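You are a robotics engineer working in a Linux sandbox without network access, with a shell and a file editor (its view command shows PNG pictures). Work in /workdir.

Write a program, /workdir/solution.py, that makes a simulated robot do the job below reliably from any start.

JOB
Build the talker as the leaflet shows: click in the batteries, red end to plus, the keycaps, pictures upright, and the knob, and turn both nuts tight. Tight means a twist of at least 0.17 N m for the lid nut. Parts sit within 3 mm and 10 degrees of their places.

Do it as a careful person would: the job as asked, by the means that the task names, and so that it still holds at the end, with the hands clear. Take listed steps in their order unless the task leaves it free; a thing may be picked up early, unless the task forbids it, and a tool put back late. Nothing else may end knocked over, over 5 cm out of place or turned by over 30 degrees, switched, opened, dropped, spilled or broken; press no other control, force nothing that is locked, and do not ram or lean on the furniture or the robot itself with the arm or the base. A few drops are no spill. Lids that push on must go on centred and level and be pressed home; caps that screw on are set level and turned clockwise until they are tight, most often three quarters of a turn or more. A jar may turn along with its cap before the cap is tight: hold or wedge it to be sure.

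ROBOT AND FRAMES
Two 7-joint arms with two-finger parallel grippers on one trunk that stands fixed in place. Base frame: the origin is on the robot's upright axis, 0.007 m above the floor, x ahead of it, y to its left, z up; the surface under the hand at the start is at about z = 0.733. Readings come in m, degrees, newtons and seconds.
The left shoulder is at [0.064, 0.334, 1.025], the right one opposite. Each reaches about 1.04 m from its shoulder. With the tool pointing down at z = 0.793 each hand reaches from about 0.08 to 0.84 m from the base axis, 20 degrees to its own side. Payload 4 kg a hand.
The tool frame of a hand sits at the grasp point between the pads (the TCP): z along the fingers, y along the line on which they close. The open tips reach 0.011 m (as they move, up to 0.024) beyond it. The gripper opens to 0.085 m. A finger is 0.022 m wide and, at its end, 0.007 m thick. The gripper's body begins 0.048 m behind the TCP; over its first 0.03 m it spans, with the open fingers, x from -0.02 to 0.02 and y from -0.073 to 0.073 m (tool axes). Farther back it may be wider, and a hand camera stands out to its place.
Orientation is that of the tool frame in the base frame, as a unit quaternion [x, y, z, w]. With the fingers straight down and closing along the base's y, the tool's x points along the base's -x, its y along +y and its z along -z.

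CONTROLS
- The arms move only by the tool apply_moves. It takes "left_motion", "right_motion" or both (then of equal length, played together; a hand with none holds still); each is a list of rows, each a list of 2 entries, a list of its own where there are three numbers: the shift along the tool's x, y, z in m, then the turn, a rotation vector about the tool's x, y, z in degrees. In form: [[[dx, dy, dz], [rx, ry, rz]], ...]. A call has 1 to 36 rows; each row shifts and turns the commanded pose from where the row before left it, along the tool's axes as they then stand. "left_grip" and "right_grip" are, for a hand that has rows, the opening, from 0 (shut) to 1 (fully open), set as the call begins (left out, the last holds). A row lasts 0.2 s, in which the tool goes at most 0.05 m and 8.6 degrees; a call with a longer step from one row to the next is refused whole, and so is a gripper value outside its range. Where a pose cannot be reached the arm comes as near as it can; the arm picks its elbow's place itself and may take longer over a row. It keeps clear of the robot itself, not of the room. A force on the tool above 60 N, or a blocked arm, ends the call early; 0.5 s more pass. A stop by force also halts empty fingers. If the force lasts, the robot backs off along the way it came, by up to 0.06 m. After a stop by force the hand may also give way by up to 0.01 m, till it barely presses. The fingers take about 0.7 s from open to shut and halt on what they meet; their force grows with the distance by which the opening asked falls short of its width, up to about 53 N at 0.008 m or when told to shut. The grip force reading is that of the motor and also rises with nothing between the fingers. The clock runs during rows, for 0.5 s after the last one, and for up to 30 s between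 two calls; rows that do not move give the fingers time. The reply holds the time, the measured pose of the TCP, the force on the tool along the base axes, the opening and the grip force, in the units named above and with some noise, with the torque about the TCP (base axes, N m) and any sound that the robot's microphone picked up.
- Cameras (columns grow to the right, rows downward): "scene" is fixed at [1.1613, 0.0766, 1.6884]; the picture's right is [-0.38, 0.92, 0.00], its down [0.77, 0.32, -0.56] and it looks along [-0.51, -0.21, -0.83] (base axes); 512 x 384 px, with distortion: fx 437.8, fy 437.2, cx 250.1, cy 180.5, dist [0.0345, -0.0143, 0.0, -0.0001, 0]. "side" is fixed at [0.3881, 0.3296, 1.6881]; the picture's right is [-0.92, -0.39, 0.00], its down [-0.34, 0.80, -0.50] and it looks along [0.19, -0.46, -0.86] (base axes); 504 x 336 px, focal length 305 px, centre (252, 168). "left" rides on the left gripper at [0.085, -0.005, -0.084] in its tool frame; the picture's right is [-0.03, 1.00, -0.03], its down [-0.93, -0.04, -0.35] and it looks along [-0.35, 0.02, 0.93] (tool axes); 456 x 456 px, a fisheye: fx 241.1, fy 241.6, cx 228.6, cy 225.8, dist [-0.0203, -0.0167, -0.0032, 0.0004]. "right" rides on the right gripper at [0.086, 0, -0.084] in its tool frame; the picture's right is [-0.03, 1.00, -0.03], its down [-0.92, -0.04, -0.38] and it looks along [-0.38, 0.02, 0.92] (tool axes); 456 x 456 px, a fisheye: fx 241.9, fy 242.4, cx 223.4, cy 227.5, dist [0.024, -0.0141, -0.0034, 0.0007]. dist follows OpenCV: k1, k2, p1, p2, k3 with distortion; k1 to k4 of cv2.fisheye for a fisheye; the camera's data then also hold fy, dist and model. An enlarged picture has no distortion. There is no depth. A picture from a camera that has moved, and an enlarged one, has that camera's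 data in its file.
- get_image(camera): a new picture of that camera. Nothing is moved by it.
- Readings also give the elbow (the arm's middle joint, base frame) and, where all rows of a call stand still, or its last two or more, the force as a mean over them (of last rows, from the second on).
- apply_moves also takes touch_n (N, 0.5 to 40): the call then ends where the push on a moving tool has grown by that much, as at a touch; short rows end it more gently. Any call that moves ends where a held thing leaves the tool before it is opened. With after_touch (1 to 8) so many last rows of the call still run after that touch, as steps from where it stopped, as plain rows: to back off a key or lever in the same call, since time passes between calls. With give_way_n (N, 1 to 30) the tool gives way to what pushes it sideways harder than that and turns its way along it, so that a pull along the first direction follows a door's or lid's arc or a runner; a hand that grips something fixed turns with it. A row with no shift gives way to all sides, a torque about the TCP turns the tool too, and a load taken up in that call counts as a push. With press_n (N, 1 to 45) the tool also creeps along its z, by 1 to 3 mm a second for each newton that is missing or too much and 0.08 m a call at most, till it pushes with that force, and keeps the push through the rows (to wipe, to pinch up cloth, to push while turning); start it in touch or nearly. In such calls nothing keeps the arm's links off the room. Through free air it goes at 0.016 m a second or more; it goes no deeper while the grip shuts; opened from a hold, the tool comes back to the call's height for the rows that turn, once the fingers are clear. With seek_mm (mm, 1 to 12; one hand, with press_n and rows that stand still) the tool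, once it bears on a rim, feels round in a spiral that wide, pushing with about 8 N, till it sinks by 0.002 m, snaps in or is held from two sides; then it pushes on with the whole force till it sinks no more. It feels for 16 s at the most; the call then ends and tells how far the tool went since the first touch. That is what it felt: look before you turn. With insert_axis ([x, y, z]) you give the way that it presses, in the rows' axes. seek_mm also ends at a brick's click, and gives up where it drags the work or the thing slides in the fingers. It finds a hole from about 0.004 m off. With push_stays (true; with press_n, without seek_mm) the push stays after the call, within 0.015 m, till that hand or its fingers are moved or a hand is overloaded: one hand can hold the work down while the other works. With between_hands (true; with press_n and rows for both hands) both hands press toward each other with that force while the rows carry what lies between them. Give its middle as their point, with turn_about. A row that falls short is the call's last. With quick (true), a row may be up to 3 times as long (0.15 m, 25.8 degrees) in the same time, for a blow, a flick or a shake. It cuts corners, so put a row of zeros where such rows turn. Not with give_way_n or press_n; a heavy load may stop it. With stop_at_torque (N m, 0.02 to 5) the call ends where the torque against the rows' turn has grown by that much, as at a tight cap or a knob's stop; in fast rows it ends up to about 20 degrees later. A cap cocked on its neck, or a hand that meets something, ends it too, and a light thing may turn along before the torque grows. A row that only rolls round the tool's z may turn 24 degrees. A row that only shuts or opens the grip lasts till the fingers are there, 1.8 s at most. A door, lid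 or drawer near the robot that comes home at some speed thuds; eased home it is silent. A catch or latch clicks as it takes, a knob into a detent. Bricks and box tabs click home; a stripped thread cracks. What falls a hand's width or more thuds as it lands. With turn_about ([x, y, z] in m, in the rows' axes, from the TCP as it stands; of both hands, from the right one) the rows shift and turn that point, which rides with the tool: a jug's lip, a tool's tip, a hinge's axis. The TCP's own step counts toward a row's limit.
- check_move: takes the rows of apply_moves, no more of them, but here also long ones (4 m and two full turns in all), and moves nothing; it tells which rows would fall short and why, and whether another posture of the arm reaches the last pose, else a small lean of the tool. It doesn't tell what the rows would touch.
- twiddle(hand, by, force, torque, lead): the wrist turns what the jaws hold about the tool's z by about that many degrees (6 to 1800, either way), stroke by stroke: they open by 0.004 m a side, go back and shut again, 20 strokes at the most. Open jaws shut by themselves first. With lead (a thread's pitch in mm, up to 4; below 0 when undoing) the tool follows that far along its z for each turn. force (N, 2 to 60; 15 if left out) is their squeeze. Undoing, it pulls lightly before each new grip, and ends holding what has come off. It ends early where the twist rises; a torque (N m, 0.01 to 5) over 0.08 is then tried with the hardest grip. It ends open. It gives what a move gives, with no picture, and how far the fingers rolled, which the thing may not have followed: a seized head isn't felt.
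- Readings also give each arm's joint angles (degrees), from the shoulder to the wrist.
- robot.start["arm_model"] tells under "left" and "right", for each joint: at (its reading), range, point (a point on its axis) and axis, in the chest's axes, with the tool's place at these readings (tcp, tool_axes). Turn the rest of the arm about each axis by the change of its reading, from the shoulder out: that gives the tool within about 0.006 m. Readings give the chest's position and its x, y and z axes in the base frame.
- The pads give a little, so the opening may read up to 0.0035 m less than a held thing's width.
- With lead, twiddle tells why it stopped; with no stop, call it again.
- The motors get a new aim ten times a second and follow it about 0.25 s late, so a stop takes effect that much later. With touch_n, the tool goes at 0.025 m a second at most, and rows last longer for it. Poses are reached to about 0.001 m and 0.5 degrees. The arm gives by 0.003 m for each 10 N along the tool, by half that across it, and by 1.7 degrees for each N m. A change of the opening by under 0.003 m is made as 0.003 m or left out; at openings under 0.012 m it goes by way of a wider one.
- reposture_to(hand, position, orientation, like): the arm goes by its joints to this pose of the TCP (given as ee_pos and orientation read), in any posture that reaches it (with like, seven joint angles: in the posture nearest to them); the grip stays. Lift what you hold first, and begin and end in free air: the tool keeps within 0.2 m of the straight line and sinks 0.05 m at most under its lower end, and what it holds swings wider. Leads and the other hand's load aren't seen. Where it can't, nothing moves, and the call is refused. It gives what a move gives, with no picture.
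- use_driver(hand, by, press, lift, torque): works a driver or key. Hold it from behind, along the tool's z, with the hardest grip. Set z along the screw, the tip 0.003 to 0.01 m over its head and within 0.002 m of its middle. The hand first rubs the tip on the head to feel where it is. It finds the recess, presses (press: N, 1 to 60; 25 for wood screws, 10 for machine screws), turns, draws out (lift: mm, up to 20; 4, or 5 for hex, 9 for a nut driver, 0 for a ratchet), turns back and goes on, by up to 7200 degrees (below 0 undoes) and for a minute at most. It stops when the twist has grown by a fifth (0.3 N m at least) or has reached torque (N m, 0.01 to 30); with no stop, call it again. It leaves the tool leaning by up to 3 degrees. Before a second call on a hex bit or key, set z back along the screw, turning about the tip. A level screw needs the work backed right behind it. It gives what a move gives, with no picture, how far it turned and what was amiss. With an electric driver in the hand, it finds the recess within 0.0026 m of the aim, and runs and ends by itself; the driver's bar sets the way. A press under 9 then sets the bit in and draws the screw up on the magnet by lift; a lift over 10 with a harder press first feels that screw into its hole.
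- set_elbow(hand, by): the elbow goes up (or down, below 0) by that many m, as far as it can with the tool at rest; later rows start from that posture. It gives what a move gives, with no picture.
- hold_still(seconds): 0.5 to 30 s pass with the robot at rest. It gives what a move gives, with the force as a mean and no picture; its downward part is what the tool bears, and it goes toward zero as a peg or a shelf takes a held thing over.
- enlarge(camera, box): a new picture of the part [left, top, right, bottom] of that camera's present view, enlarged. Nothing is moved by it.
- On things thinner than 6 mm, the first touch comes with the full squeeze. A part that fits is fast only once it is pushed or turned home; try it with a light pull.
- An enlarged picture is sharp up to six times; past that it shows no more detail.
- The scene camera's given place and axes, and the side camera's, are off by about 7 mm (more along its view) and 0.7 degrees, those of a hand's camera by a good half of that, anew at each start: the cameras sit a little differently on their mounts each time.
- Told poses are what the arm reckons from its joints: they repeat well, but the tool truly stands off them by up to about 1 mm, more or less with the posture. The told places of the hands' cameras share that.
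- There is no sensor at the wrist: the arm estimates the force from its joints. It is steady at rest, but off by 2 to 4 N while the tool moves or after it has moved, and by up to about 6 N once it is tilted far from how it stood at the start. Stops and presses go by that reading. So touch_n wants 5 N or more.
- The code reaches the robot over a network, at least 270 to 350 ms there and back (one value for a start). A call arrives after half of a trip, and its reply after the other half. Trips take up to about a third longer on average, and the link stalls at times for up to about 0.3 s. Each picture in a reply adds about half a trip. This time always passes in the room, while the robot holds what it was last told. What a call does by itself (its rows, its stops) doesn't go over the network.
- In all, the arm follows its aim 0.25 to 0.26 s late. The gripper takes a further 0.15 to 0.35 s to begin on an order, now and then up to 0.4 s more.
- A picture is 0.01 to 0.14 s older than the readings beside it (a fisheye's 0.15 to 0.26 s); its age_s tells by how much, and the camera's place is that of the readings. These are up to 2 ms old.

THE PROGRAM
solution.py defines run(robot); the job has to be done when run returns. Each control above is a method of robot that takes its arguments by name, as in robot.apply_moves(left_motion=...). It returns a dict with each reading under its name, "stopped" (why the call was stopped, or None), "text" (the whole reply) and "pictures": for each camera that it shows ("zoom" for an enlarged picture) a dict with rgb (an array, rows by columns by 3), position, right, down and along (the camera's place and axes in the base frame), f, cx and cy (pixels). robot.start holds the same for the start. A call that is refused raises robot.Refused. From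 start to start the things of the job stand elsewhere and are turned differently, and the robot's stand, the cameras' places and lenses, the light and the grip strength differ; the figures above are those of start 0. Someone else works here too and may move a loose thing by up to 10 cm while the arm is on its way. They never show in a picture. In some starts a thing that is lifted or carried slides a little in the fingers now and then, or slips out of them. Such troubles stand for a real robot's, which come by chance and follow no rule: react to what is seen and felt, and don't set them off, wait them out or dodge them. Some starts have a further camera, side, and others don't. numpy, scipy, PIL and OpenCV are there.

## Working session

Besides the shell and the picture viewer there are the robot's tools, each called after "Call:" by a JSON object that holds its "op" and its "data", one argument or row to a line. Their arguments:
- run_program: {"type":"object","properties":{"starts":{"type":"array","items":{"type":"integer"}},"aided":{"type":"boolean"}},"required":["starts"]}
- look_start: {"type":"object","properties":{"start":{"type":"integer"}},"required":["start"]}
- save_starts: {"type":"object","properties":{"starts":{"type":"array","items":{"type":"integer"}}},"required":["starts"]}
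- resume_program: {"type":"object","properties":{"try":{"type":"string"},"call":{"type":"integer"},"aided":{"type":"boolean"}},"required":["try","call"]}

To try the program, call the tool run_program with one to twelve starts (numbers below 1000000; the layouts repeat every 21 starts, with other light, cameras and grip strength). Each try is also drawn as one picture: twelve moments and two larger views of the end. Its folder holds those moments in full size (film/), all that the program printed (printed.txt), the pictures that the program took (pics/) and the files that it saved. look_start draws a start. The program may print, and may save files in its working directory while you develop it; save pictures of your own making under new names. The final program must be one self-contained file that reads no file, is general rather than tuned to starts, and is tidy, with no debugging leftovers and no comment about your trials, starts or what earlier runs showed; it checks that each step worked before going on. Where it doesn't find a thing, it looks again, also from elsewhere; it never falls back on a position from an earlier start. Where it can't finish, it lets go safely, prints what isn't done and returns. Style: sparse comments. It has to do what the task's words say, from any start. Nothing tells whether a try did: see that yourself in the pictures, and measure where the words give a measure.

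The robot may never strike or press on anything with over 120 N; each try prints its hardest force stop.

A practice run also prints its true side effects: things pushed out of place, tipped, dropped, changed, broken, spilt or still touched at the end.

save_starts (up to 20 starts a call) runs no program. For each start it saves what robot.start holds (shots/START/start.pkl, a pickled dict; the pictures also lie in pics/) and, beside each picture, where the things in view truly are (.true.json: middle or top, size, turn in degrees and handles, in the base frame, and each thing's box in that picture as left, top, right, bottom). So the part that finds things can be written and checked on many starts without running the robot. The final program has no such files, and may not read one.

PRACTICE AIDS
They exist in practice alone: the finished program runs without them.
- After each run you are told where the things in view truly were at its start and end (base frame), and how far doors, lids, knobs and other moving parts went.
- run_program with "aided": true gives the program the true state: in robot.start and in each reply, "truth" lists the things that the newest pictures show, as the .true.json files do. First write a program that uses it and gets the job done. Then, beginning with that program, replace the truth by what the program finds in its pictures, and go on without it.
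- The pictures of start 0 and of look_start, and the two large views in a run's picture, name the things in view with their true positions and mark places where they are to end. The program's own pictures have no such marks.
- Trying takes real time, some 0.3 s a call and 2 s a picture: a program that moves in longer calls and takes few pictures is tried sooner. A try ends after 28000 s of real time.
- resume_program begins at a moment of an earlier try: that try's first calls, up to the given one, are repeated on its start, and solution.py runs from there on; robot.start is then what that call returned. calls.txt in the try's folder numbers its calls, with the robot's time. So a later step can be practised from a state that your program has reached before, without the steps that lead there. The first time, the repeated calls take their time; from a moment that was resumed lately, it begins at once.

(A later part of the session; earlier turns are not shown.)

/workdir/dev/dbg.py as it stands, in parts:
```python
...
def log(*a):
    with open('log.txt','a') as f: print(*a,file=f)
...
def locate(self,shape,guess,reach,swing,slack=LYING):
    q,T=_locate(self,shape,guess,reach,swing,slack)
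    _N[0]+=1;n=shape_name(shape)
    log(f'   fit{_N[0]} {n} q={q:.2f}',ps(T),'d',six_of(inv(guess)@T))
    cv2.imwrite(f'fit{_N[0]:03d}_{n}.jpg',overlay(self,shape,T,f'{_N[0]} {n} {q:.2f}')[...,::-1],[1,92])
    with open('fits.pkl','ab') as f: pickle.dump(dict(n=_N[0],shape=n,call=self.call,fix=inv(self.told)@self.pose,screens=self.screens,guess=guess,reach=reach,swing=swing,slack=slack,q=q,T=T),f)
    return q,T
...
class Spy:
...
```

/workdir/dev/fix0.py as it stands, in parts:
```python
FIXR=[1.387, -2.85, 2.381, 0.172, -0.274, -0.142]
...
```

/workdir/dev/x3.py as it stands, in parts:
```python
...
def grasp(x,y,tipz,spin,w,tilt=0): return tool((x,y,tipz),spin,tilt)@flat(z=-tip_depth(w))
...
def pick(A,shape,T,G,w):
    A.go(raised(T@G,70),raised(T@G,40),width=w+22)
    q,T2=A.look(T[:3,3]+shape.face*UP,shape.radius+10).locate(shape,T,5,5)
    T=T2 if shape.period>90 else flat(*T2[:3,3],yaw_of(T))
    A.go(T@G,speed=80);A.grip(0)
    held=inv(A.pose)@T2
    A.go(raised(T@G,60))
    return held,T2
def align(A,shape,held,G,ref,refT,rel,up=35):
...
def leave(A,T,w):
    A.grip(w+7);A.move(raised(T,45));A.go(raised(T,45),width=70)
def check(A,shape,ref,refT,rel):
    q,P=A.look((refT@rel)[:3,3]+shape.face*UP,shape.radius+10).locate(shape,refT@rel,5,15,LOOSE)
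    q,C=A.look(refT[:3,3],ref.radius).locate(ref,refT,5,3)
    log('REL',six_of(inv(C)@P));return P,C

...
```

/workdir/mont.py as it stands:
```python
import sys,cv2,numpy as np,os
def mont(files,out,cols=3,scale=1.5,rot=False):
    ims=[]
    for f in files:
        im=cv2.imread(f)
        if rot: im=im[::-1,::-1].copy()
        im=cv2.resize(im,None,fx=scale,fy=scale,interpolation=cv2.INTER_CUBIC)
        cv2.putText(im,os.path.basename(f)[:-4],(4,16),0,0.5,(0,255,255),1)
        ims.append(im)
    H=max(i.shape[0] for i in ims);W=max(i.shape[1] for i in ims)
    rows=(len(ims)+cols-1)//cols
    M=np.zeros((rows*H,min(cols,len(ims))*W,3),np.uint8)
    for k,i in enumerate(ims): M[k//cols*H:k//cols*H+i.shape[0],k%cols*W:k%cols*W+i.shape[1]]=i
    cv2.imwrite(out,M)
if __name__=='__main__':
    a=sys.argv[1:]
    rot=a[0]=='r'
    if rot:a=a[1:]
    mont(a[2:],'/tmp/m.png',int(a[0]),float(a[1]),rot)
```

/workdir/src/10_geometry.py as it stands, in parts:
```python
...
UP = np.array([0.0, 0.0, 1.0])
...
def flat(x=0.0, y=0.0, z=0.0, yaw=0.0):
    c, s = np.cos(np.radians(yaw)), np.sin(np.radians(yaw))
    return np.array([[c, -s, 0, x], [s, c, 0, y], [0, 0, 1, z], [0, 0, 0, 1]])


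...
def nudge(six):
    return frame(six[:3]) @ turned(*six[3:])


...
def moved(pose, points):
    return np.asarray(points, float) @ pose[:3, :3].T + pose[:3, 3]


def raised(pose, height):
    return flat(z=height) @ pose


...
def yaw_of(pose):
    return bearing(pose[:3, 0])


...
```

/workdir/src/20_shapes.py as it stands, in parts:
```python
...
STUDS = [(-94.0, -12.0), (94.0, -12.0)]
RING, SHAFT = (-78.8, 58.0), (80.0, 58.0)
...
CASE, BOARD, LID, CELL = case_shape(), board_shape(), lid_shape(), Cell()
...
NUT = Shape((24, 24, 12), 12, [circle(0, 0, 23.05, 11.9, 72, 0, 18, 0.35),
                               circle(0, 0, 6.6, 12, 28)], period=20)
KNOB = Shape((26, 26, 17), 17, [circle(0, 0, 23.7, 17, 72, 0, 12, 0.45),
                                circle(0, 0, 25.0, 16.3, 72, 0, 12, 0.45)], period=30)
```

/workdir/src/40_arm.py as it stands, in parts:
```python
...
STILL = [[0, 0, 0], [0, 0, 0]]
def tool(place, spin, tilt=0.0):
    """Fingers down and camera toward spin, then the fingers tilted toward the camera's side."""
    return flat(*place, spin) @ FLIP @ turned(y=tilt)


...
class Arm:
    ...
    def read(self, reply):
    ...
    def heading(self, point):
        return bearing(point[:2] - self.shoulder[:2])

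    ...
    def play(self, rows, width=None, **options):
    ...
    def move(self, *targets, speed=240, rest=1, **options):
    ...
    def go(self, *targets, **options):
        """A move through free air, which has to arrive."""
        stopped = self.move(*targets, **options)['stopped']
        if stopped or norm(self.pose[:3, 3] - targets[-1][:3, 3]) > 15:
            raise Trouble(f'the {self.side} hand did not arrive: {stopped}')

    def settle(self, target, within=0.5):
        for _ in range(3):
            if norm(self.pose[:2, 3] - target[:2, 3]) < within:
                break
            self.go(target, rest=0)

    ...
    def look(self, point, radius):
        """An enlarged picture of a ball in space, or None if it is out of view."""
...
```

```bash
cd /workdir && cat build.py dev/dbg.py dev/fix0.py dev/x2.py dev/x3.py dev/lg.sh dev/load.py
```

```text
import glob,sys
fs=sorted(glob.glob('/workdir/src/*.py'))+['/workdir/dev/'+f for f in sys.argv[1:]]
s='\n\n'.join(open(f).read().rstrip()+'\n' for f in fs)
compile(s,'solution.py','exec')
open('/workdir/solution.py','w').write(s);print(len(s.splitlines()),'lines')
# ---- dev only
import pickle,time,re
np.set_printoptions(suppress=True,precision=2,linewidth=200)
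def ps(T): return f"[{T[0,3]:.2f} {T[1,3]:.2f} {T[2,3]:.2f} yaw {yaw_of(T):.2f} tilt {min(tilt_of(T),180-tilt_of(T)):.2f}]"
def log(*a):
    with open('log.txt','a') as f: print(*a,file=f)
def shape_name(sh):
    for k,v in {**globals(),**KEYCAPS}.items():
        if v is sh: return k
    return 'other'
_N=[0];_Z=[0];_CALL=[0]
def overlay(v,shape,T,txt):
    im=v.rgb.copy()
    e=shape.seen_from(moved(inv(T),v.eye));P=moved(T,e[:,:3]);P=P[v.shows(P)]
    for u in v.project(P): cv2.circle(im,(int(u[0]*16),int(u[1]*16)),12,(255,0,255),-1,cv2.LINE_AA,4)
    cv2.putText(im,txt,(4,16),0,.5,(255,255,0),1)
    return im
_locate=View.locate
def locate(self,shape,guess,reach,swing,slack=LYING):
    q,T=_locate(self,shape,guess,reach,swing,slack)
    _N[0]+=1;n=shape_name(shape)
    log(f'   fit{_N[0]} {n} q={q:.2f}',ps(T),'d',six_of(inv(guess)@T))
    cv2.imwrite(f'fit{_N[0]:03d}_{n}.jpg',overlay(self,shape,T,f'{_N[0]} {n} {q:.2f}')[...,::-1],[1,92])
    with open('fits.pkl','ab') as f: pickle.dump(dict(n=_N[0],shape=n,call=self.call,fix=inv(self.told)@self.pose,screens=self.screens,guess=guess,reach=reach,swing=swing,slack=slack,q=q,T=T),f)
    return q,T
View.locate=locate
_vinit=View.__init__
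def vinit(self,picture,*a,**k):
    _vinit(self,picture,*a,**k);self.call=picture.get('call')
View.__init__=vinit
TRUTH={}
class Spy:
    def __init__(s,robot):
        s._r=robot;s.start=robot.start;s.Refused=robot.Refused;s.note(robot.start)
    def note(s,o):
        if o.get('truth'):
            for n in {t['name'] for t in o['truth']}: TRUTH[n]=[t for t in o['truth'] if t['name']==n]
    def __getattr__(s,name):
        def f(**k):
            _CALL[0]+=1
            o=getattr(s._r,name)(**k);s.note(o)
            if name=='enlarge': o['pictures']['zoom']['call']=_Z[0];_Z[0]+=1
            h=k.get('hand') or ('left' if 'left_motion' in k else 'right')
            if h+'_ee_pos' in o:
                T=frame(np.array(o[h+'_ee_pos'])*1e3,Rotation.from_quat(o[h+'_orientation']).as_matrix())
                opt={a:(len(b) if 'motion' in a else np.round(b,3).tolist()) for a,b in k.items() if a not in('hand','like','position','orientation')}
                ex={a:b for a,b in o.items() if not a.startswith(('left_','right_','chest','left joints','right joints')) and a not in('text','time_s','truth','pictures') and b}
                log(_CALL[0],o['time_s'],name[:5],h[0],*[f'{a.split("_")[-1] if a.startswith(h) else a}={b}' for a,b in opt.items()],ps(T),'F',o[h+'_ft_force'],'M',o[h+'_wrist_torque'],'w',round(o[h+'_width']*1e3,1),o[h+'_finger_force'],'j3,7',o[h+'_joint angles'][2],o[h+'_joint angles'][6],ex or '',[l for l in o['text'].split('\n') if ':' not in l and l.strip()] or '')
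            return o
        return f
def true_pose(t,z): return flat(t['centre'][0]*1e3,t['centre'][1]*1e3,z,t['yaw'])
FIXR=[1.387, -2.85, 2.381, 0.172, -0.274, -0.142]
FIXL=[-3.196, 2.258, 1.919, 0.65, 0.182, -0.022]
Z=733.3
def grasp(x,y,tipz,spin,w,tilt=0): return tool((x,y,tipz),spin,tilt)@flat(z=-tip_depth(w))
def best(A,gs,*poses):
    gs=[g for g in gs if A.reaches(*[p@g for p in poses],*[raised(p@g,50) for p in poses])]
    return min(gs,key=lambda g:5*(180-tilt_of(g))+max(abs(A.posture(p@g)[6]) for p in poses))
def pick(A,shape,T,G,w):
    A.go(raised(T@G,70),raised(T@G,40),width=w+22)
    q,T2=A.look(T[:3,3]+shape.face*UP,shape.radius+10).locate(shape,T,5,5)
    T=T2 if shape.period>90 else flat(*T2[:3,3],yaw_of(T))
    A.go(T@G,speed=80);A.grip(0)
    held=inv(A.pose)@T2
    A.go(raised(T@G,60))
    return held,T2
def align(A,shape,held,G,ref,refT,rel,up=35):
    A.go(raised(refT@rel@G,up))
    q,P=A.look((A.pose@held)[:3,3]+shape.face*UP,shape.radius+8).locate(shape,A.pose@held,4,5,LOOSE)
    held=inv(A.pose)@P;A.load=[(held,shape.box)]
    q,refT=A.look(refT[:3,3],ref.radius).locate(ref,refT,5,3);A.load=[]
    goal=refT@rel
    T=flat(*goal[:3,3],yaw_of(goal)-yaw_of(P) if shape.period>90 else 0)@flat(*-P[:3,3])@A.pose
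    log('goal',ps(T))
    return T,refT
def seat(A,T,h,force,rows=6):
    A.go(raised(T,h),speed=100);A.settle(raised(T,h))
    A.move(raised(T,-3),speed=20)
    if force: A.play([STILL]*rows,press_n=force,insert_axis=list(-A.pose[2,:3]))
    log('left',A.pose[:3,3]-T[:3,3])
def leave(A,T,w):
    A.grip(w+7);A.move(raised(T,45));A.go(raised(T,45),width=70)
def check(A,shape,ref,refT,rel):
    q,P=A.look((refT@rel)[:3,3]+shape.face*UP,shape.radius+10).locate(shape,refT@rel,5,15,LOOSE)
    q,C=A.look(refT[:3,3],ref.radius).locate(ref,refT,5,3)
    log('REL',six_of(inv(C)@P));return P,C
def show(R,L,held,park):
    back=R.aim
    T=tool((860,-80,1270),25,120);R.go(tool((600,-300,950),0),tool((750,-200,1200),15,50),T)
    P=(R.pose@held)[:3,3];c=R.robot.start['pictures']['scene'];X=moved(inv(camera_pose(c)),P);u=X[:2]/X[2]*c['f']+(c['cx'],c['cy'])
    R.robot.enlarge(camera='scene',box=[int(x) for x in np.clip([*(u-38),*(u+38)],0,[512,384,512,384])])
    R.go(tool((750,-200,1200),15,50));R.reposture(tool((600,-300,950),0))
def run(robot):
    robot=Spy(robot)
    R=Arm(robot,'right');L=Arm(robot,'left')
    robot.get_image(camera='scene');T0=dict(TRUTH)
    R.mount_error=nudge(np.array(FIXR));L.mount_error=nudge(np.array(FIXL))
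    park=tool((380,280,950),0)
    L.reposture(park);R.reposture(tool((500,-400,1000),0))
    case=true_pose(T0['talker case'][0],Z)
    G=best(R,[grasp(0,-88.1,7.5,s,4) for s in(0,180)],case)
    R.go(raised(case@G,60),width=24);q,case=R.look(case[:3,3],150).locate(CASE,case,5,3)
    R.go(case@G,speed=80);R.grip(0);case=flat(-10,-70)@case;R.go(case@G,speed=50);leave(R,case@G,14)
    q,case=R.look(case[:3,3],150).locate(CASE,case,15,8)
    for t,slot in zip(T0['battery'],SLOTS):
        log('== battery')
        b=true_pose(t,Z+7.1);rel=flat(*slot,17.45)
        G=best(R,[grasp(0,0,-4,s,14) for s in(0,180)],b,case@rel)
        held,_=pick(R,CELL,b,G,14)
        T,case=align(R,CELL,held,G,CASE,case,rel)
        seat(R,T,14,25);leave(R,T,14);_,case=check(R,CELL,CASE,case,rel)
    log('== speaker')
    s=flat(*true_pose(T0['speaker'][0],Z)[:3,3]);rel=flat(*RING,6);G=grasp(0,0,9,10,38,20)
    held,_=pick(R,SPEAKER,s,G,38)
    show(R,L,held,park)
    s=flat(470,-480,Z);R.go(raised(s@G,60));R.go(s@G,speed=80);leave(R,s@G,44)
    G=grasp(0,0,10,0,38)
    held,_=pick(R,SPEAKER,s,G,38)
    T,case=align(R,SPEAKER,held,G,CASE,case,rel)
    seat(R,T,10,0);leave(R,T,38);_,case=check(R,SPEAKER,CASE,case,rel)
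    log('== board')
    b=true_pose(T0['switch board'][0],Z);rel=flat(0,BOARD_Y,11.6)
    G=best(R,[grasp(0,y,4+11*np.sin(np.radians(t)),s,15.6,t) for y in(25,-25) for s in(0,90,180,270) for t in(0,10,15,20)],b,case@rel)
    held,_=pick(R,BOARD,b,G,16)
    T,case=align(R,BOARD,held,G,CASE,case,rel,45)
    seat(R,T,11,0);leave(R,T,16);board,case=check(R,BOARD,CASE,case,rel)
    for k,n in enumerate(KEYS):
        log('== key',n)
        b=true_pose(T0[n+' keycap'][0],Z);rel=flat(*KEYS[n][0],11)
        if b[1,3]>100:
            R.go(tool((500,-400,900),0))
            G=best(L,[grasp(0,0,3,s,36) for s in(0,90,180,270)],b)
            held,b=pick(L,KEYCAPS[n],b,G,36)
            b=flat(560,20,Z,yaw_of(b));L.go(raised(b@G,60));L.go(b@G,speed=80);leave(L,b@G,40);L.go(park)
        G=best(R,[grasp(0,0,3,s,36) for s in(90,270)],b,board@rel)
        held,_=pick(R,KEYCAPS[n],b,G,36)
        if k==0: show(R,L,held,park)
        T,board=align(R,KEYCAPS[n],held,G,BOARD,board,rel)
        seat(R,T,9,[20,30,40][k%3]);leave(R,T,33);_,board=check(R,KEYCAPS[n],BOARD,board,rel)
    log('== lid')
    robot.get_image(camera='scene');b=true_pose(TRUTH['talker lid'][0],Z);rel=flat(0,0,12)
    G=best(R,[grasp(0,28,22+11*np.sin(np.radians(t)),s,14,t) for s in(0,180) for t in(20,25,30,35,40,45)],b,case@rel)
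    held,b=pick(R,LID,b,G,14)
    T,case=align(R,LID,held,G,CASE,case,rel,50)
    T=board@flat(0,-BOARD_Y,0.4)@inv(held);log('goal',ps(T))
    seat(R,T,34,10);leave(R,T,20)
    R.go(R.viewpoint(case[:3,3],300,10,22))
    R.look(case[:3,3],150).locate(LID,case@rel,10,5,LOOSE)
    log(TRUTH)
Z=733.3
def grasp(x,y,tipz,spin,w,tilt=0): return tool((x,y,tipz),spin,tilt)@flat(z=-tip_depth(w))
def best(A,gs,*poses):
    gs=[g for g in gs if A.reaches(*[p@g for p in poses],*[raised(p@g,50) for p in poses])]
    return min(gs,key=lambda g:5*(180-tilt_of(g))+max(abs(A.posture(p@g)[6]) for p in poses))
def pick(A,shape,T,G,w):
    A.go(raised(T@G,70),raised(T@G,40),width=w+22)
    q,T2=A.look(T[:3,3]+shape.face*UP,shape.radius+10).locate(shape,T,5,5)
    T=T2 if shape.period>90 else flat(*T2[:3,3],yaw_of(T))
    A.go(T@G,speed=80);A.grip(0)
    held=inv(A.pose)@T2
    A.go(raised(T@G,60))
    return held,T2
def align(A,shape,held,G,ref,refT,rel,up=35):
    A.go(raised(refT@rel@G,up))
    q,P=A.look((A.pose@held)[:3,3]+shape.face*UP,shape.radius+8).locate(shape,A.pose@held,4,5,LOOSE)
    held=inv(A.pose)@P;A.load=[(held,shape.box)]
    q,refT=A.look(refT[:3,3],ref.radius).locate(ref,refT,5,3);A.load=[]
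    goal=refT@rel
    T=flat(*goal[:3,3],yaw_of(goal)-yaw_of(P) if shape.period>90 else 0)@flat(*-P[:3,3])@A.pose
    log('goal',ps(T))
    return T,refT
def seat(A,T,h,force,rows=6):
    A.go(raised(T,h),speed=100);A.settle(raised(T,h))
    A.move(raised(T,-3),speed=20)
    if force: A.play([STILL]*rows,press_n=force,insert_axis=list(-A.pose[2,:3]))
    log('left',A.pose[:3,3]-T[:3,3])
def leave(A,T,w):
    A.grip(w+7);A.move(raised(T,45));A.go(raised(T,45),width=70)
def check(A,shape,ref,refT,rel):
    q,P=A.look((refT@rel)[:3,3]+shape.face*UP,shape.radius+10).locate(shape,refT@rel,5,15,LOOSE)
    q,C=A.look(refT[:3,3],ref.radius).locate(ref,refT,5,3)
    log('REL',six_of(inv(C)@P));return P,C

def roll(A,deg,n,**k): return A.play([[[0,0,0],[0,0,deg]]]*n+[STILL]*2,**k)
def run(robot):
    robot=Spy(robot)
    R=Arm(robot,'right')
    R.mount_error=nudge(np.array(FIXR))
    lid=flat(663,-263.6,745.8,-109.1)
    for k,(xy,stud) in enumerate(zip([(521,-163),(765,-367)],STUDS)):
        log('== nut')
        b=flat(*xy,Z,-109);rel=flat(*stud,19.6)
        G=grasp(0,0,3,180,24)
        held,_=pick(R,NUT,b,G,24)
        T,lid=align(R,NUT,held,G,LID,lid,rel,30)
        R.look((lid@rel)[:3,3],20)
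        R.go(raised(T,11),speed=100);R.settle(raised(T,11))
        R.move(raised(T,-1),touch_n=5);log('left',R.pose[:3,3]-T[:3,3])
        R.play([STILL]*4,press_n=6);log('left',R.pose[:3,3]-T[:3,3])
        if k==0:
            for i in range(6):
                roll(R,15,6,press_n=6,stop_at_torque=0.3);log('left',R.pose[:3,3]-T[:3,3])
                o=roll(R,15,6,press_n=6,stop_at_torque=0.3);log('left',R.pose[:3,3]-T[:3,3])
                if o['stopped']: break
                R.grip(34);roll(R,-22.5,8);R.grip(0)
        else:
            for i in range(2):
                o=R.read(robot.twiddle(hand='right',by=1800,lead=1.0,force=25,torque=0.25));log(o['text'][-600:]);log('left',R.pose[:3,3]-T[:3,3])
            R.aim=R.pose
        leave(R,R.pose,27)
        _,lid=check(R,NUT,LID,lid,rel)
    log('== knob')
    b=flat(427,-547,Z,-109);rel=flat(*SHAFT,21)
    G=grasp(0,0,5,120,26)
    held,_=pick(R,KNOB,b,G,26)
    T,lid=align(R,KNOB,held,G,LID,lid,rel,30)
    R.look((lid@rel)[:3,3],20)
    seat(R,T,13,35);leave(R,T,28);check(R,KNOB,LID,lid,rel)
#!/bin/bash
sed -e 's/ j3,7 [-0-9. ]*/ /' -e 's/apply r motion=//' -e 's/insert_axis=[^]]*]//' -e 's/  */ /g' /workdir/runs/$1_*/log.txt
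import glob,os
_d=os.path.dirname(os.path.abspath(__file__))
for _f in sorted(glob.glob(_d+'/../src/*.py')): exec(compile(open(_f).read(),_f,'exec'))
import pickle,time
np.set_printoptions(suppress=True,precision=2,linewidth=200)
def save(f,im): cv2.imwrite(f,im[...,::-1])
def overlay(v,shape,T,s=1,txt=''):
    im=cv2.resize(v.rgb,None,fx=s,fy=s,interpolation=cv2.INTER_CUBIC)
    if shape is not None:
        e=shape.seen_from(moved(inv(T),v.eye));P=moved(T,e[:,:3]);P=P[v.shows(P)]
        for u in (v.project(P)+.5)*s-.5: cv2.circle(im,(int(u[0]*16),int(u[1]*16)),14,(255,0,255),-1,cv2.LINE_AA,4)
    cv2.putText(im,txt,(4,16),0,.5,(255,255,0),1)
    return im
def sheet(ims,cols,f='/tmp/m.png'):
    H=max(i.shape[0] for i in ims);W=max(i.shape[1] for i in ims)
    M=np.zeros(((len(ims)+cols-1)//cols*H,min(cols,len(ims))*W,3),np.uint8)
    for k,i in enumerate(ims): M[k//cols*H:k//cols*H+i.shape[0],k%cols*W:k%cols*W+i.shape[1]]=i
    save(f,M)
def ps(T): return f"[{T[0,3]:.2f} {T[1,3]:.2f} {T[2,3]:.2f} yaw {yaw_of(T):.2f} tilt {tilt_of(T):.2f}]"
import json
SH={'CASE':CASE,'LID':LID,'BOARD':BOARD,'CELL':CELL,'SPEAKER':SPEAKER,'NUT':NUT,'KNOB':KNOB,**KEYCAPS}
def rundir(n): return glob.glob(f'/workdir/runs/{n:03d}_*')[0]
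def picture(n,call,cam='zoom'):
    if n==10: call=[int(l.split()[0]) for l in open(rundir(n)+'/calls.txt') if 'enlarge' in l].index(call)
    b=sorted(glob.glob(f'{rundir(n)}/pics/*_{cam}.png'),key=lambda f:int(f.split('/')[-1].split('_')[0]))[call][:-4]
    p=json.load(open(b+'.json'));p['rgb']=cv2.imread(b+'.png')[...,::-1].copy();return p
def fits(n):
    out={}
    with open(rundir(n)+'/fits.pkl','rb') as f:
        while True:
            try: d=pickle.load(f)
            except EOFError: return out
            d['run']=n;out[d['n']]=d
def view_of(d): return View(picture(d['run'],d['call']),d['fix'],d['screens'])
```

```bash
cd /workdir && ls runs/014_start0 runs/014_start0/pics | head -60; bash dev/lg.sh 014 | cut -c1-260 | head -50
```

```text
runs/014_start0:
calls.txt
film
film.png
fit001_NUT.jpg
fit002_NUT.jpg
fit003_LID.jpg
fit004_NUT.jpg
fit005_LID.jpg
fit006_NUT.jpg
fits.pkl
log.txt
pics
printed.txt
solution.py

runs/014_start0/pics:
280_right.json
280_right.png
282_zoom.json
282_zoom.png
288_zoom.json
288_zoom.png
289_zoom.json
289_zoom.png
290_zoom.json
290_zoom.png
331_zoom.json
331_zoom.png
332_zoom.json
332_zoom.png
334_zoom.json
334_zoom.png
== nut
2 413.0 12 grip=0.541 [521.20 -162.60 800.20 yaw 71.04 tilt 0.26] F [-0.6, 0.4, -1.9] M [-0.01, -0.13, 0.1] w 46.5 0.1 
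 fit1 NUT q=0.84 [520.28 -163.59 732.44 yaw -116.69 tilt 0.00] d [ 0.79 -0.49 -0.86 -0. -0. -7.69]
4 415.2 4 [519.90 -163.90 758.90 yaw 70.88 tilt 0.26] F [-0.6, 0.2, -1.5] M [-0.04, -0.07, 0.12] w 46.5 0.1 
5 416.8 1 grip=0.0 [519.90 -163.60 759.40 yaw 70.88 tilt 0.16] F [-1.1, -0.6, -1.9] M [0.13, -0.13, 0.05] w 24.0 52.9 
6 418.2 3 [520.10 -163.80 819.70 yaw 70.88 tilt 0.16] F [0.4, 0.8, -1.3] M [-0.03, 0.11, 0.11] w 24.0 52.6 
7 420.0 5 [682.40 -171.10 821.50 yaw 70.88 tilt 0.26] F [-0.8, -0.8, -1.5] M [0.03, -0.07, 0.04] w 24.0 53.2 
 fit2 NUT q=0.85 [682.50 -170.77 794.73 yaw -116.61 tilt 0.49] d [-0.25 -0.23 0.2 -0.06 0.45 0.08]
 fit3 LID q=0.88 [662.66 -263.86 746.28 yaw -108.96 tilt 0.01] d [ 0.36 -0.24 0.48 -0.01 -0. 0.14]
goal [681.76 -171.40 792.65 yaw 70.88 tilt 0.26]
11 423.0 2 [681.90 -171.50 803.00 yaw 70.88 tilt 0.26] F [-1.0, 0.1, -1.1] M [-0.05, -0.2, 0.08] w 24.0 52.9 
12 424.5 apply r touch_n=5 motion=2 [682.10 -171.80 796.20 yaw 70.88 tilt 0.11] F [-1.1, 0.2, 0.5] M [0.0, -0.25, 0.03] w 24.0 53.3 {'stopped': "stopped in row 2 (right hand): the force on the tool changed by as much as was asked; the commanded pose now lies o
left [ 0.34 -0.4 3.55]
13 426.2 apply r press_n=6 motion=4 [682.10 -171.80 796.20 yaw 70.88 tilt 0.11] F [-3.6, -0.7, 6.2] M [-0.04, -0.17, 0.03] w 24.0 52.7 
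left [ 0.34 -0.4 3.55]
14 429.8 apply r press_n=6 stop_at_torque=0.3 motion=8 [680.80 -169.20 795.90 yaw -18.89 tilt 0.16] F [-5.3, 2.7, 7.3] M [-0.13, -0.03, 0.11] w 24.0 53.0 
left [-0.96 2.2 3.25]
15 433.4 apply r press_n=6 stop_at_torque=0.3 motion=8 [683.20 -168.50 795.50 yaw -108.97 tilt 0.41] F [-2.8, 2.9, 5.6] M [-0.06, -0.27, 0.07] w 24.0 53.4 
left [1.44 2.9 2.85]
16 435.2 1 grip=0.4 [683.20 -168.50 795.50 yaw -108.97 tilt 0.41] F [-1.5, 0.5, -1.1] M [-0.06, -0.21, 0.07] w 34.5 0.0 
17 439.1 10 [681.90 -171.90 789.80 yaw 70.72 tilt 0.16] F [-1.8, -0.1, -2.4] M [-0.03, -0.13, -0.09] w 34.5 0.1 
18 440.8 1 grip=0.0 [681.90 -171.80 790.10 yaw 70.72 tilt 0.16] F [-0.6, -0.1, -0.9] M [0.01, -0.14, -0.02] w 0.0 42.4 
19 444.5 apply r press_n=6 stop_at_torque=0.3 motion=8 [684.90 -172.70 789.80 yaw -19.23 tilt 0.34] F [-0.1, -2.1, 6.5] M [0.15, -0.15, 0.04] w 0.0 42.5 
left [ 3.14 -1.3 -2.85]
20 448.1 apply r press_n=6 stop_at_torque=0.3 motion=8 [684.90 -173.00 789.70 yaw -109.38 tilt 0.41] F [-0.3, -1.2, 6.2] M [-0.08, -0.22, 0.02] w 0.0 42.8 
left [ 3.14 -1.6 -2.95]
21 450.1 1 grip=0.4 [683.70 -172.00 789.70 yaw -109.38 tilt 0.32] F [-3.4, 1.5, -0.8] M [-0.05, -0.11, 0.0] w 33.6 0.0 
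22 454.2 10 [683.80 -175.20 788.80 yaw 70.30 tilt 0.36] F [-2.7, -3.8, 5.6] M [0.1, -0.33, -0.06] w 33.9 0.9 
23 455.8 1 grip=0.0 [685.30 -174.70 789.80 yaw 70.37 tilt 0.26] F [1.4, -1.9, 5.6] M [-0.07, -0.27, 0.07] w 0.0 41.0 
24 459.4 apply r press_n=6 stop_at_torque=0.3 motion=8 [684.60 -171.10 789.70 yaw -19.34 tilt 0.47] F [1.0, 2.7, 6.3] M [-0.21, -0.12, 0.01] w 0.0 43.1 
left [ 2.84 0.3 -2.95]
25 463.0 apply r press_n=6 stop_at_torque=0.3 motion=8 [686.10 -172.10 789.60 yaw -109.22 tilt 0.57] F [1.4, 0.4, 6.0] M [-0.05, -0.37, 0.0] w 0.0 40.9 
left [ 4.34 -0.7 -3.05]
26 465.1 1 grip=0.4 [686.00 -171.90 789.60 yaw -109.28 tilt 0.73] F [-0.6, -0.5, -0.9] M [-0.02, -0.08, 0.03] w 33.9 0.0 
27 469.4 10 [683.90 -174.80 788.70 yaw 70.71 tilt 0.58] F [-3.0, -3.7, 6.6] M [-0.05, -0.28, -0.04] w 33.9 1.1 
28 470.8 1 grip=0.0 [686.00 -174.20 789.80 yaw 70.72 tilt 0.57] F [2.4, -2.7, 6.2] M [-0.07, -0.29, 0.04] w 0.0 40.0 
29 474.4 apply r press_n=6 stop_at_torque=0.3 motion=8 [684.40 -170.10 789.70 yaw -18.89 tilt 0.49] F [-0.6, 1.7, 6.2] M [0.02, -0.33, -0.05] w 0.0 40.2 
left [ 2.64 1.3 -2.95]
30 479.9 apply r press_n=6 stop_at_torque=0.3 motion=8 [685.00 -171.30 789.40 yaw -108.71 tilt 0.72] F [1.3, -0.1, 6.6] M [-0.02, -0.17, 0.11] w 0.0 41.0 
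left [ 3.24 0.1 -3.25]
31 482.0 1 grip=0.4 [684.90 -171.30 789.30 yaw -108.55 tilt 0.67] F [-0.2, 0.1, -2.3] M [-0.13, -0.05, 0.03] w 33.9 0.1 
32 486.3 10 [683.30 -174.10 788.70 yaw 70.78 tilt 0.57] F [-2.3, -2.6, 6.9] M [-0.12, -0.27, 0.03] w 33.9 1.1 
33 487.9 1 grip=0.0 [686.10 -174.60 789.80 yaw 70.62 tilt 0.65] F [2.6, -1.6, 7.1] M [-0.22, -0.34, -0.03] w 0.0 41.0 
34 491.4 apply r press_n=6 stop_at_torque=0.3 motion=8 [684.20 -170.40 789.80 yaw -19.00 tilt 0.62] F [1.7, 1.1, 5.8] M [0.07, -0.13, 0.06] w 0.0 40.7 
left [ 2.44 1. -2.85]
35 495.0 apply r press_n=6 stop_at_torque=0.3 motion=8 [684.80 -171.70 789.70 yaw -109.12 tilt 0.62] F [0.8, 0.1, 6.3] M [-0.04, -0.21, 0.08] w 0.0 41.2 
left [ 3.04 -0.3 -2.95]
36 497.1 1 grip=0.4 [684.60 -171.80 789.60 yaw -108.96 tilt 0.62] F [-1.2, -0.3, -1.4] M [0.05, -0.19, 0.16] w 33.9 0.0 
37 501.3 10 [683.90 -174.60 788.50 yaw 70.62 tilt 0.36] F [-2.0, -3.7, 7.5] M [-0.15, -0.25, -0.04] w 34.5 0.9 
38 502.9 1 grip=0.0 [685.80 -174.80 789.90 yaw 70.62 tilt 0.49] F [2.2, -2.3, 7.4] M [-0.12, -0.26, 0.01] w 0.0 38.1 
```

```bash
cd /workdir && ls runs/014_start0/film; cat runs/014_start0/printed.txt | tail -5; python3 mont.py 4 0.8 runs/014_start0/fit00[1-6]*.jpg runs/014_start0/pics/290_zoom.png runs/014_start0/pics/331_zoom.png && echo ok
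```

```text
00_0s.png
01_30s.png
02_53s.png
03_81s.png
04_105s.png
05_133s.png
06_168s.png
07_215s.png
08_269s.png
09_356s.png
10_439s.png
11_529s.png
    A.go(T@G,speed=80);A.grip(0)
    ~~~~^^^^^^^^^^^^^^
  File "solution.py", line 581, in go
    raise Trouble(f'the {self.side} hand did not arrive: {stopped}')
<run_path>.Trouble: the right hand did not arrive: None
ok
```

View /tmp/m.png

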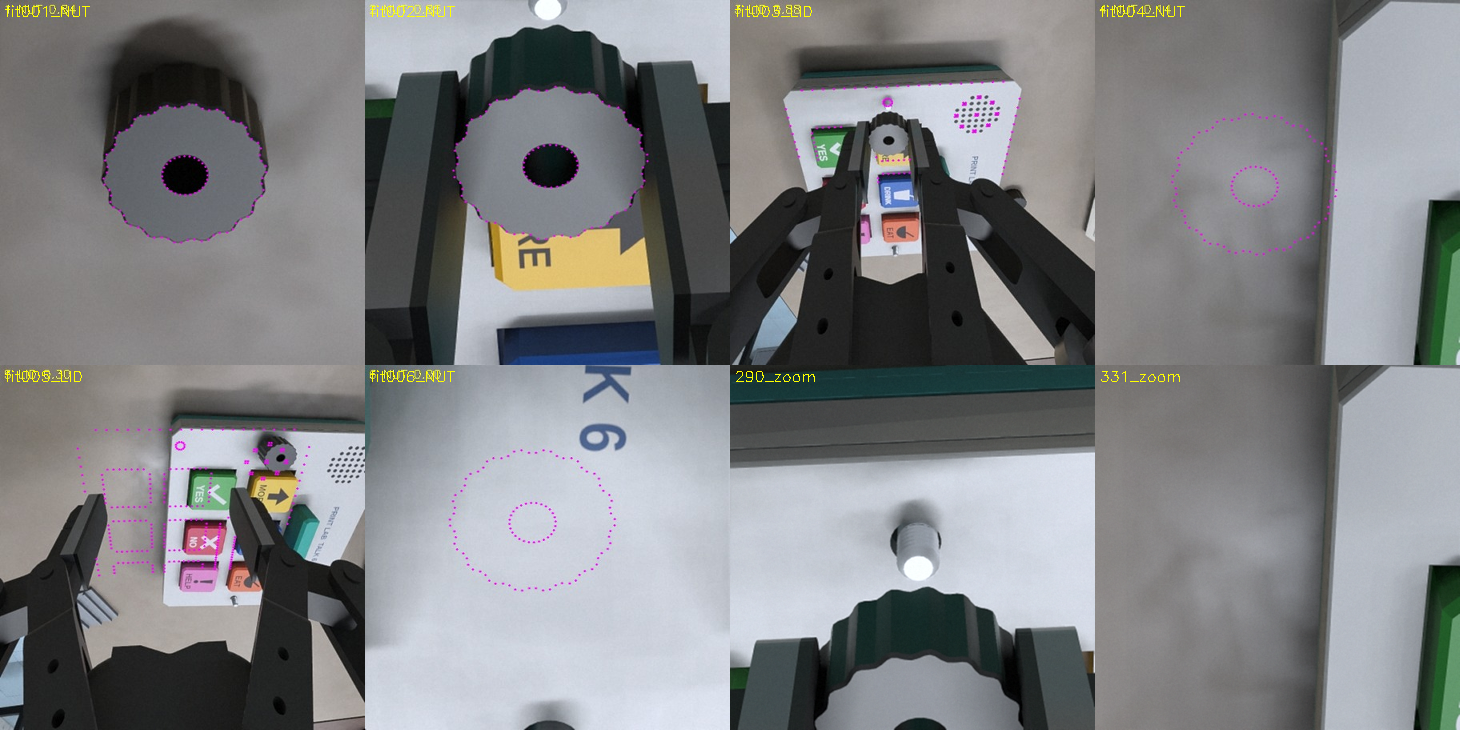

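View /workdir/runs/014_start0/film/11_529s.png

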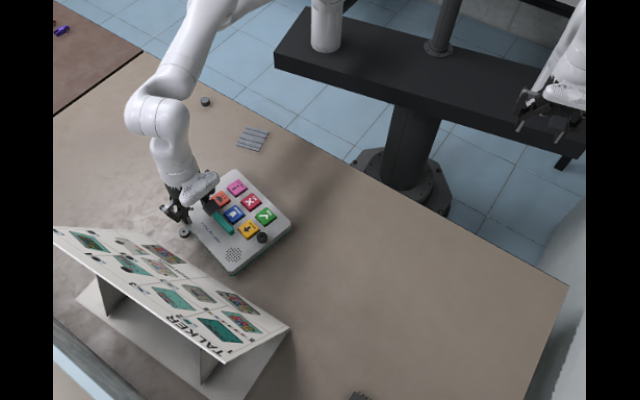

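```bash
cd /workdir && python3 - <<'E'
s=open('dev/x3.py').read()
s=s[:s.index('def run(')]+'''
def tw(R,**k):
    o=R.read(R.robot.twiddle(hand='right',**k));R.aim=R.pose
    log('TEXT',[l for l in o['text'].split('\\n') if not l.startswith(('left_','right_','chest','time'))]);return o
def run(robot):
    robot=Spy(robot)
    R=Arm(robot,'right')
    R.mount_error=nudge(np.array(FIXR))
    lid=flat(663,-263.6,745.8,-109.1)
    log('== nut')
    b=flat(521,-163,Z,-109);rel=flat(*STUDS[0],19.6)
    G=grasp(0,0,3,180+25,24)
    R.go(raised(b@G,70),raised(b@G,40),width=46)
    q,T2=R.look(b[:3,3]+12*UP,22).locate(NUT,b,5,5);b=flat(*T2[:3,3],-109)
    R.go(b@G,speed=80)
    for by in (50,100,200):
        tw(R,by=by)
    held,_=pick(R,NUT,b,G,24)
    T,lid=align(R,NUT,held,G,LID,lid,rel,30)
    R.go(raised(T,11),speed=100);R.settle(raised(T,11))
    R.move(raised(T,-1),touch_n=5);log('left',R.pose[:3,3]-T[:3,3])
    tw(R,by=50,lead=1.25);log('left',R.pose[:3,3]-T[:3,3])
    R.go(raised(T,6.5))
    for i in range(3):
        tw(R,by=540,lead=0.3,torque=0.25);log('left',R.pose[:3,3]-T[:3,3])
        R.go(raised(T,30),width=50)
        _,lid2=check(R,NUT,LID,lid,rel)
        if abs(yaw_of(lid2)-yaw_of(lid))>2: break
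        R.go(raised(T,6.5),width=33)
    R.go(raised(T,100),width=80)
    R.look(lid[:3,3],150).locate(LID,lid,40,30)
'''
open('dev/x4.py','w').write(s)
E
python3 build.py dbg.py fix0.py x4.py
```

```text
738 lines
```

Call:
{"op": "resume_program", "data": {
  "try": "013_start0",
  "call": 238,
  "aided": true
}}

```text
start 0: the program ran to its end; ended at 609 s after 37 calls; force stops 0; side effects: none; picture: runs/015_start0/film.png
truly, at the start (base frame, m): talker case middle [0.677, -0.195, 0.755], turned -108.0 degrees; speaker middle [0.821, -0.253, 0.744], turned 25.0 degrees; switch board middle [0.802, -0.57, 0.743], turned 164.0 degrees; talker lid middle [0.757, 0.046, 0.752], turned -113.0 degrees; battery middle [0.472, -0.594, 0.74], turned -32.0 degrees; battery middle [0.44, -0.451, 0.74], turned -73.0 degrees; more keycap middle [0.595, -0.458, 0.741], turned 34.0 degrees; drink keycap middle [0.601, -0.643, 0.741], turned -3.0 degrees; eat keycap middle [0.622, 0.123, 0.741], turned -138.0 degrees; yes keycap middle [0.567, -0.557, 0.741], turned 134.0 degrees; no keycap middle [0.531, -0.074, 0.741], turned -60.0 degrees; help keycap middle [0.613, 0.295, 0.741], turned 82.0 degrees; lid nut middle [0.521, -0.163, 0.739], turned -37.0 degrees; lid nut middle [0.765, -0.367, 0.739], turned 1.0 degrees; volume knob middle [0.427, -0.547, 0.742], turned -79.0 degrees; battery rest middle [0.49, -0.366, 0.737], turned -86.0 degrees
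truly, at the end (base frame, m): talker case middle [0.665, -0.263, 0.755], turned -108.0 degrees; switch board middle [0.636, -0.254, 0.755], turned -109.0 degrees; talker lid middle [0.665, -0.263, 0.765], turned -109.0 degrees; more keycap middle [0.678, -0.21, 0.766], turned -109.0 degrees; drink keycap middle [0.66, -0.262, 0.765], turned -109.0 degrees; eat keycap middle [0.642, -0.313, 0.765], turned -109.0 degrees; yes keycap middle [0.63, -0.194, 0.765], turned -109.0 degrees; no keycap middle [0.613, -0.245, 0.765], turned -109.0 degrees; help keycap middle [0.595, -0.296, 0.765], turned -110.0 degrees; lid nut middle [0.683, -0.17, 0.772], turned -35.0 degrees; lid nut middle [0.765, -0.367, 0.739], turned 1.0 degrees; volume knob middle [0.427, -0.547, 0.742], turned -79.0 degrees; leaflet middle [0.974, -0.285, 0.866], turned -99.0 degrees; battery rest middle [0.49, -0.366, 0.737], turned -86.0 degrees
```

```bash
cd /workdir && bash dev/lg.sh 015 | cut -c1-620
```

```text
== nut
2 413.6 15 grip=0.541 [520.60 -162.90 799.90 yaw 96.00 tilt 0.16] F [-0.9, 0.1, -1.6] M [0.08, -0.05, -0.02] w 46.5 0.1 
 fit1 NUT q=0.90 [520.53 -163.78 732.20 yaw -116.61 tilt 0.00] d [ 0.89 -0.19 -1.1 0. -0. -7.61]
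4 415.8 4 [520.10 -163.50 759.00 yaw 95.91 tilt 0.16] F [-0.3, 0.7, -2.0] M [-0.07, -0.01, 0.1] w 46.5 0.1 
5 422.4 twidd r by=50 [520.60 -164.00 759.40 yaw 45.64 tilt 0.23] F [0.6, -0.8, -1.1] M [0.09, 0.12, 0.07] w 35.1 0.0 {'fingers rolled': 50.0, 'strokes': 1} 
TEXT ['fingers rolled: 50.0', 'strokes: 1']
6 430.7 twidd r by=100 [519.40 -164.40 759.60 yaw -53.90 tilt 0.26] F [-1.0, 0.3, -0.2] M [-0.03, -0.14, 0.1] w 35.1 0.1 {'fingers rolled': 100.0, 'strokes': 2} 
TEXT ['fingers rolled: 100.0', 'strokes: 2']
7 450.4 twidd r by=200 [520.30 -163.80 759.90 yaw -74.15 tilt 0.32] F [-1.5, 0.5, -0.5] M [-0.12, -0.3, 0.02] w 35.1 0.1 {'fingers rolled': 200.0, 'strokes': 3} 
TEXT ['fingers rolled: 200.0', 'strokes: 3']
8 455.9 23 grip=0.541 [520.40 -164.60 799.70 yaw 96.08 tilt 0.26] F [-0.8, -0.4, -1.7] M [0.05, -0.07, 0.02] w 46.5 0.0 
 fit2 NUT q=0.91 [519.43 -163.21 731.75 yaw -107.55 tilt 0.00] d [-0.18 -1.23 -0.45 0. -0. 1.45]
10 458.1 4 [519.20 -163.30 758.40 yaw 96.08 tilt 0.26] F [-1.3, -0.3, -0.6] M [0.12, -0.15, 0.12] w 46.5 0.1 
11 459.7 1 grip=0.0 [519.20 -163.40 758.70 yaw 96.08 tilt 0.26] F [-1.3, -0.5, -0.5] M [0.14, -0.16, 0.12] w 24.0 53.2 
12 461.1 3 [519.60 -163.50 819.60 yaw 96.08 tilt 0.26] F [-1.2, -0.8, -2.1] M [-0.01, -0.12, -0.11] w 24.0 52.7 
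13 462.9 5 [681.60 -171.20 822.20 yaw 95.68 tilt 0.11] F [-0.7, 0.0, -1.1] M [0.05, -0.01, -0.02] w 24.0 52.5 
 fit3 NUT q=0.85 [681.14 -171.46 795.46 yaw -107.94 tilt 0.15] d [ 0.6 -0.61 0.22 -0.18 0.25 0.02]
 fit4 LID q=0.89 [662.73 -263.81 746.31 yaw -108.98 tilt 0.01] d [ 0.29 -0.19 0.51 -0.01 -0.01 0.12]
goal [682.41 -170.75 792.64 yaw 95.68 tilt 0.11]
16 465.5 2 [682.30 -171.30 803.40 yaw 95.59 tilt 0.16] F [0.8, -0.1, -1.4] M [-0.01, 0.16, -0.03] w 24.0 52.9 
17 466.6 1 [682.40 -171.20 803.40 yaw 95.59 tilt 0.11] F [0.8, -0.2, -1.2] M [0.03, 0.15, 0.01] w 24.0 52.8 
18 468.2 apply r touch_n=5 motion=2 [682.60 -170.90 795.50 yaw 95.59 tilt 0.26] F [1.0, -1.5, -1.0] M [0.29, 0.13, 0.1] w 24.0 52.8 {'stopped': "stopped in row 2 (right hand): the force on the tool changed by as much as was asked; the commanded pose now lies on the row's line, as far along as the tool got", 'stopped in row 2 (right hand)': "the force on the tool changed by as much as was asked; the commanded pose now lies on the row's line, as far along as the tool got"} 
left [ 0.19 -0.15 2.86]
19 474.2 twidd r by=50 lead=1.25 [681.90 -170.50 795.50 yaw 45.65 tilt 0.26] F [-0.8, -0.4, -1.0] M [0.13, -0.1, 0.04] w 35.7 0.0 {'fingers rolled': 50.0, 'strokes': 1} 
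TEXT ['fingers rolled: 50.0', 'strokes: 1']
left [-0.51 0.25 2.86]
20 476.4 7 [683.00 -170.30 799.30 yaw 95.84 tilt 0.36] F [-2.6, -0.2, -1.2] M [0.02, -0.28, 0.0] w 35.7 0.1 
21 517.8 twidd r by=540 lead=0.3 torque=0.25 [682.90 -168.60 798.20 yaw -83.84 tilt 0.47] F [-0.7, -0.5, -0.4] M [0.15, -0.14, 0.02] w 55.2 0.1 {'fingers rolled': 540.0, 'strokes': 4} 
TEXT ['fingers rolled: 540.0', 'strokes: 4']
left [0.49 2.15 5.56]
22 523.2 23 grip=0.588 [682.50 -171.40 822.60 yaw 95.84 tilt 0.16] F [-1.0, 0.6, -1.1] M [-0.09, -0.17, -0.03] w 50.1 0.0 
 fit5 NUT q=0.96 [682.73 -169.70 766.60 yaw -118.01 tilt 0.32] d [-1.5 0.3 0.7 -0.24 -0.21 -9.04]
 fit6 LID q=0.81 [664.25 -261.84 746.34 yaw -108.51 tilt 0.02] d [-2.36 0.8 0.03 -0.01 -0.01 0.47]
REL [-93.24 -11.73 20.27 -0.23 -0.2 -9.51]
25 526.4 2 grip=0.388 [682.00 -171.40 799.00 yaw 95.68 tilt 0.16] F [-1.0, 0.5, -0.1] M [-0.11, 0.0, 0.0] w 33.3 0.0 
26 562.9 twidd r by=540 lead=0.3 torque=0.25 [682.00 -167.50 798.10 yaw -84.48 tilt 0.73] F [-2.4, -1.6, -2.1] M [0.32, -0.25, 0.05] w 35.1 0.0 {'fingers rolled': 540.0, 'strokes': 4} 
TEXT ['fingers rolled: 540.0', 'strokes: 4']
left [-0.41 3.25 5.46]
27 568.3 23 grip=0.588 [682.80 -170.60 823.00 yaw 95.59 tilt 0.47] F [-1.6, -0.2, -1.0] M [0.05, -0.22, -0.02] w 50.4 0.1 
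 fit7 NUT q=0.93 [681.21 -168.82 765.39 yaw -118.08 tilt 0.12] d [-1.84 -1.42 -0.51 -0.02 -0.11 -9.1 ]
 fit8 LID q=0.80 [663.45 -261.14 746.57 yaw -108.19 tilt 0.02] d [-2.76 -0.19 0.25 -0.01 -0. 0.78]
REL [-93.25 -11.96 18.84 -0.02 -0.1 -9.88]
30 570.8 2 grip=0.388 [682.40 -170.90 799.30 yaw 95.51 tilt 0.32] F [-1.1, -0.4, -1.0] M [0.11, -0.07, -0.01] w 33.3 0.1 
31 601.0 twidd r by=540 lead=0.3 torque=0.25 [682.40 -169.90 798.10 yaw 19.11 tilt 0.46] F [-0.6, -0.7, -1.8] M [0.06, -0.09, 0.05] w 35.1 0.0 {'stopped': 'the twist at the wrist rose to the torque asked for', 'fingers rolled': 299.0, 'strokes': 4} 
TEXT ['fingers rolled: 299.0', 'strokes: 4', 'stopped: the twist at the wrist rose to the torque asked for']
left [-0.01 0.85 5.46]
32 604.1 11 grip=0.588 [682.20 -171.20 823.70 yaw 95.59 tilt 0.36] F [-0.1, 0.3, -2.3] M [-0.03, 0.02, 0.03] w 50.4 0.1 
 fit9 NUT q=0.88 [682.32 -170.93 764.56 yaw -114.62 tilt 0.59] d [-0.2 0.32 -1.34 0.28 0.52 -5.64]
 fit10 LID q=0.80 [663.80 -263.42 746.21 yaw -108.70 tilt 0.02] d [-0.72 0.88 -0.1 -0. -0. 0.28]
REL [-93.54 -12.11 18.36 0.29 0.53 -5.92]
35 606.8 2 grip=0.388 [682.50 -170.90 799.60 yaw 95.59 tilt 0.36] F [-1.0, -0.7, -0.5] M [0.08, -0.17, 0.06] w 33.3 0.1 
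36 608.7 3 grip=0.941 [682.50 -170.80 892.90 yaw 96.08 tilt 0.26] F [0.1, -0.3, -1.0] M [-0.04, -0.02, 0.0] w 80.4 0.1 
 fit11 LID q=0.83 [663.79 -263.37 746.09 yaw -108.75 tilt 0.02] d [-0.76 0.85 -0.22 -0.01 0.01 0.23]
```

```bash
cd /workdir && tail -3 runs/015_start0/calls.txt | cut -c1-200; python3 - <<'E'
s=open('dev/x4.py').read()
s=s[:s.index('def run(')]+'''
def run(robot):
    robot=Spy(robot)
    R=Arm(robot,'right');L=Arm(robot,'left')
    R.mount_error=nudge(np.array(FIXR))
    lid=flat(663.8,-263.4,746.1,-108.75)
    log('== nut')
    b=flat(765,-367,Z,-109);rel=flat(*STUDS[1],19.6)
    G=grasp(0,0,3,25,24)
    held,_=pick(R,NUT,b,G,24)
    T,lid=align(R,NUT,held,G,LID,lid,rel,30)
    R.go(raised(T,11),speed=100);R.settle(raised(T,11))
    R.move(raised(T,-1),touch_n=5);log('left',R.pose[:3,3]-T[:3,3])
    tw(R,by=50,lead=1.0);log('left',R.pose[:3,3]-T[:3,3])
    R.go(raised(T,7),raised(T,7)@flat(yaw=-150))
    tw(R,by=1800,lead=0.05,torque=0.08);log('left',R.pose[:3,3]-T[:3,3])
    R.go(raised(T,30),width=50)
    _,lid=check(R,NUT,LID,lid,rel)
    p=moved(lid,(-94,-60,19.6));H=grasp(*p[:2],p[2]+11*np.sin(np.radians(30)),L.heading(p),0,30)
    L.go(raised(H,80),raised(H,3),width=0)
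    L.play([STILL]*5,press_n=8,push_stays=True,insert_axis=list(-L.pose[2,:3]))
    _,lid=check(R,NUT,LID,lid,rel)
    T=lid@rel@G
    for tq in (0.25,0.25,0.35,0.5,0.7,1.0):
        R.go(T,width=33,speed=80)
        tw(R,by=50,lead=1.0,torque=tq)
        R.go(raised(R.pose,30),raised(T,30),width=40)
        _,lid=check(R,NUT,LID,lid,rel);T=lid@rel@G
    L.move(raised(H,60));L.go(raised(H,80),tool((380,280,950),0))
    log('== knob')
    b=flat(427,-547,Z,-109);rel=flat(*SHAFT,21)
    G=grasp(0,0,5,120,26)
    R.go(raised(R.pose,60))
    held,_=pick(R,KNOB,b,G,26)
    T,lid=align(R,KNOB,held,G,LID,lid,rel,30)
    R.look((lid@rel)[:3,3],20)
    R.go(raised(T,13),speed=100);R.settle(raised(T,13))
    R.move(raised(T,-3),touch_n=5);log('left',R.pose[:3,3]-T[:3,3])
    for f in (10,20,30,40):
        o=R.play([STILL]*6,press_n=f);log('left',R.pose[:3,3]-T[:3,3])
    leave(R,T,28);check(R,KNOB,LID,lid,rel)
'''
open('dev/x5.py','w').write(s)
E
python3 build.py dbg.py fix0.py x5.py
```

```text
273 606.8 s apply_moves
274 608.7 s apply_moves
275 609.0 s enlarge
752 lines
```

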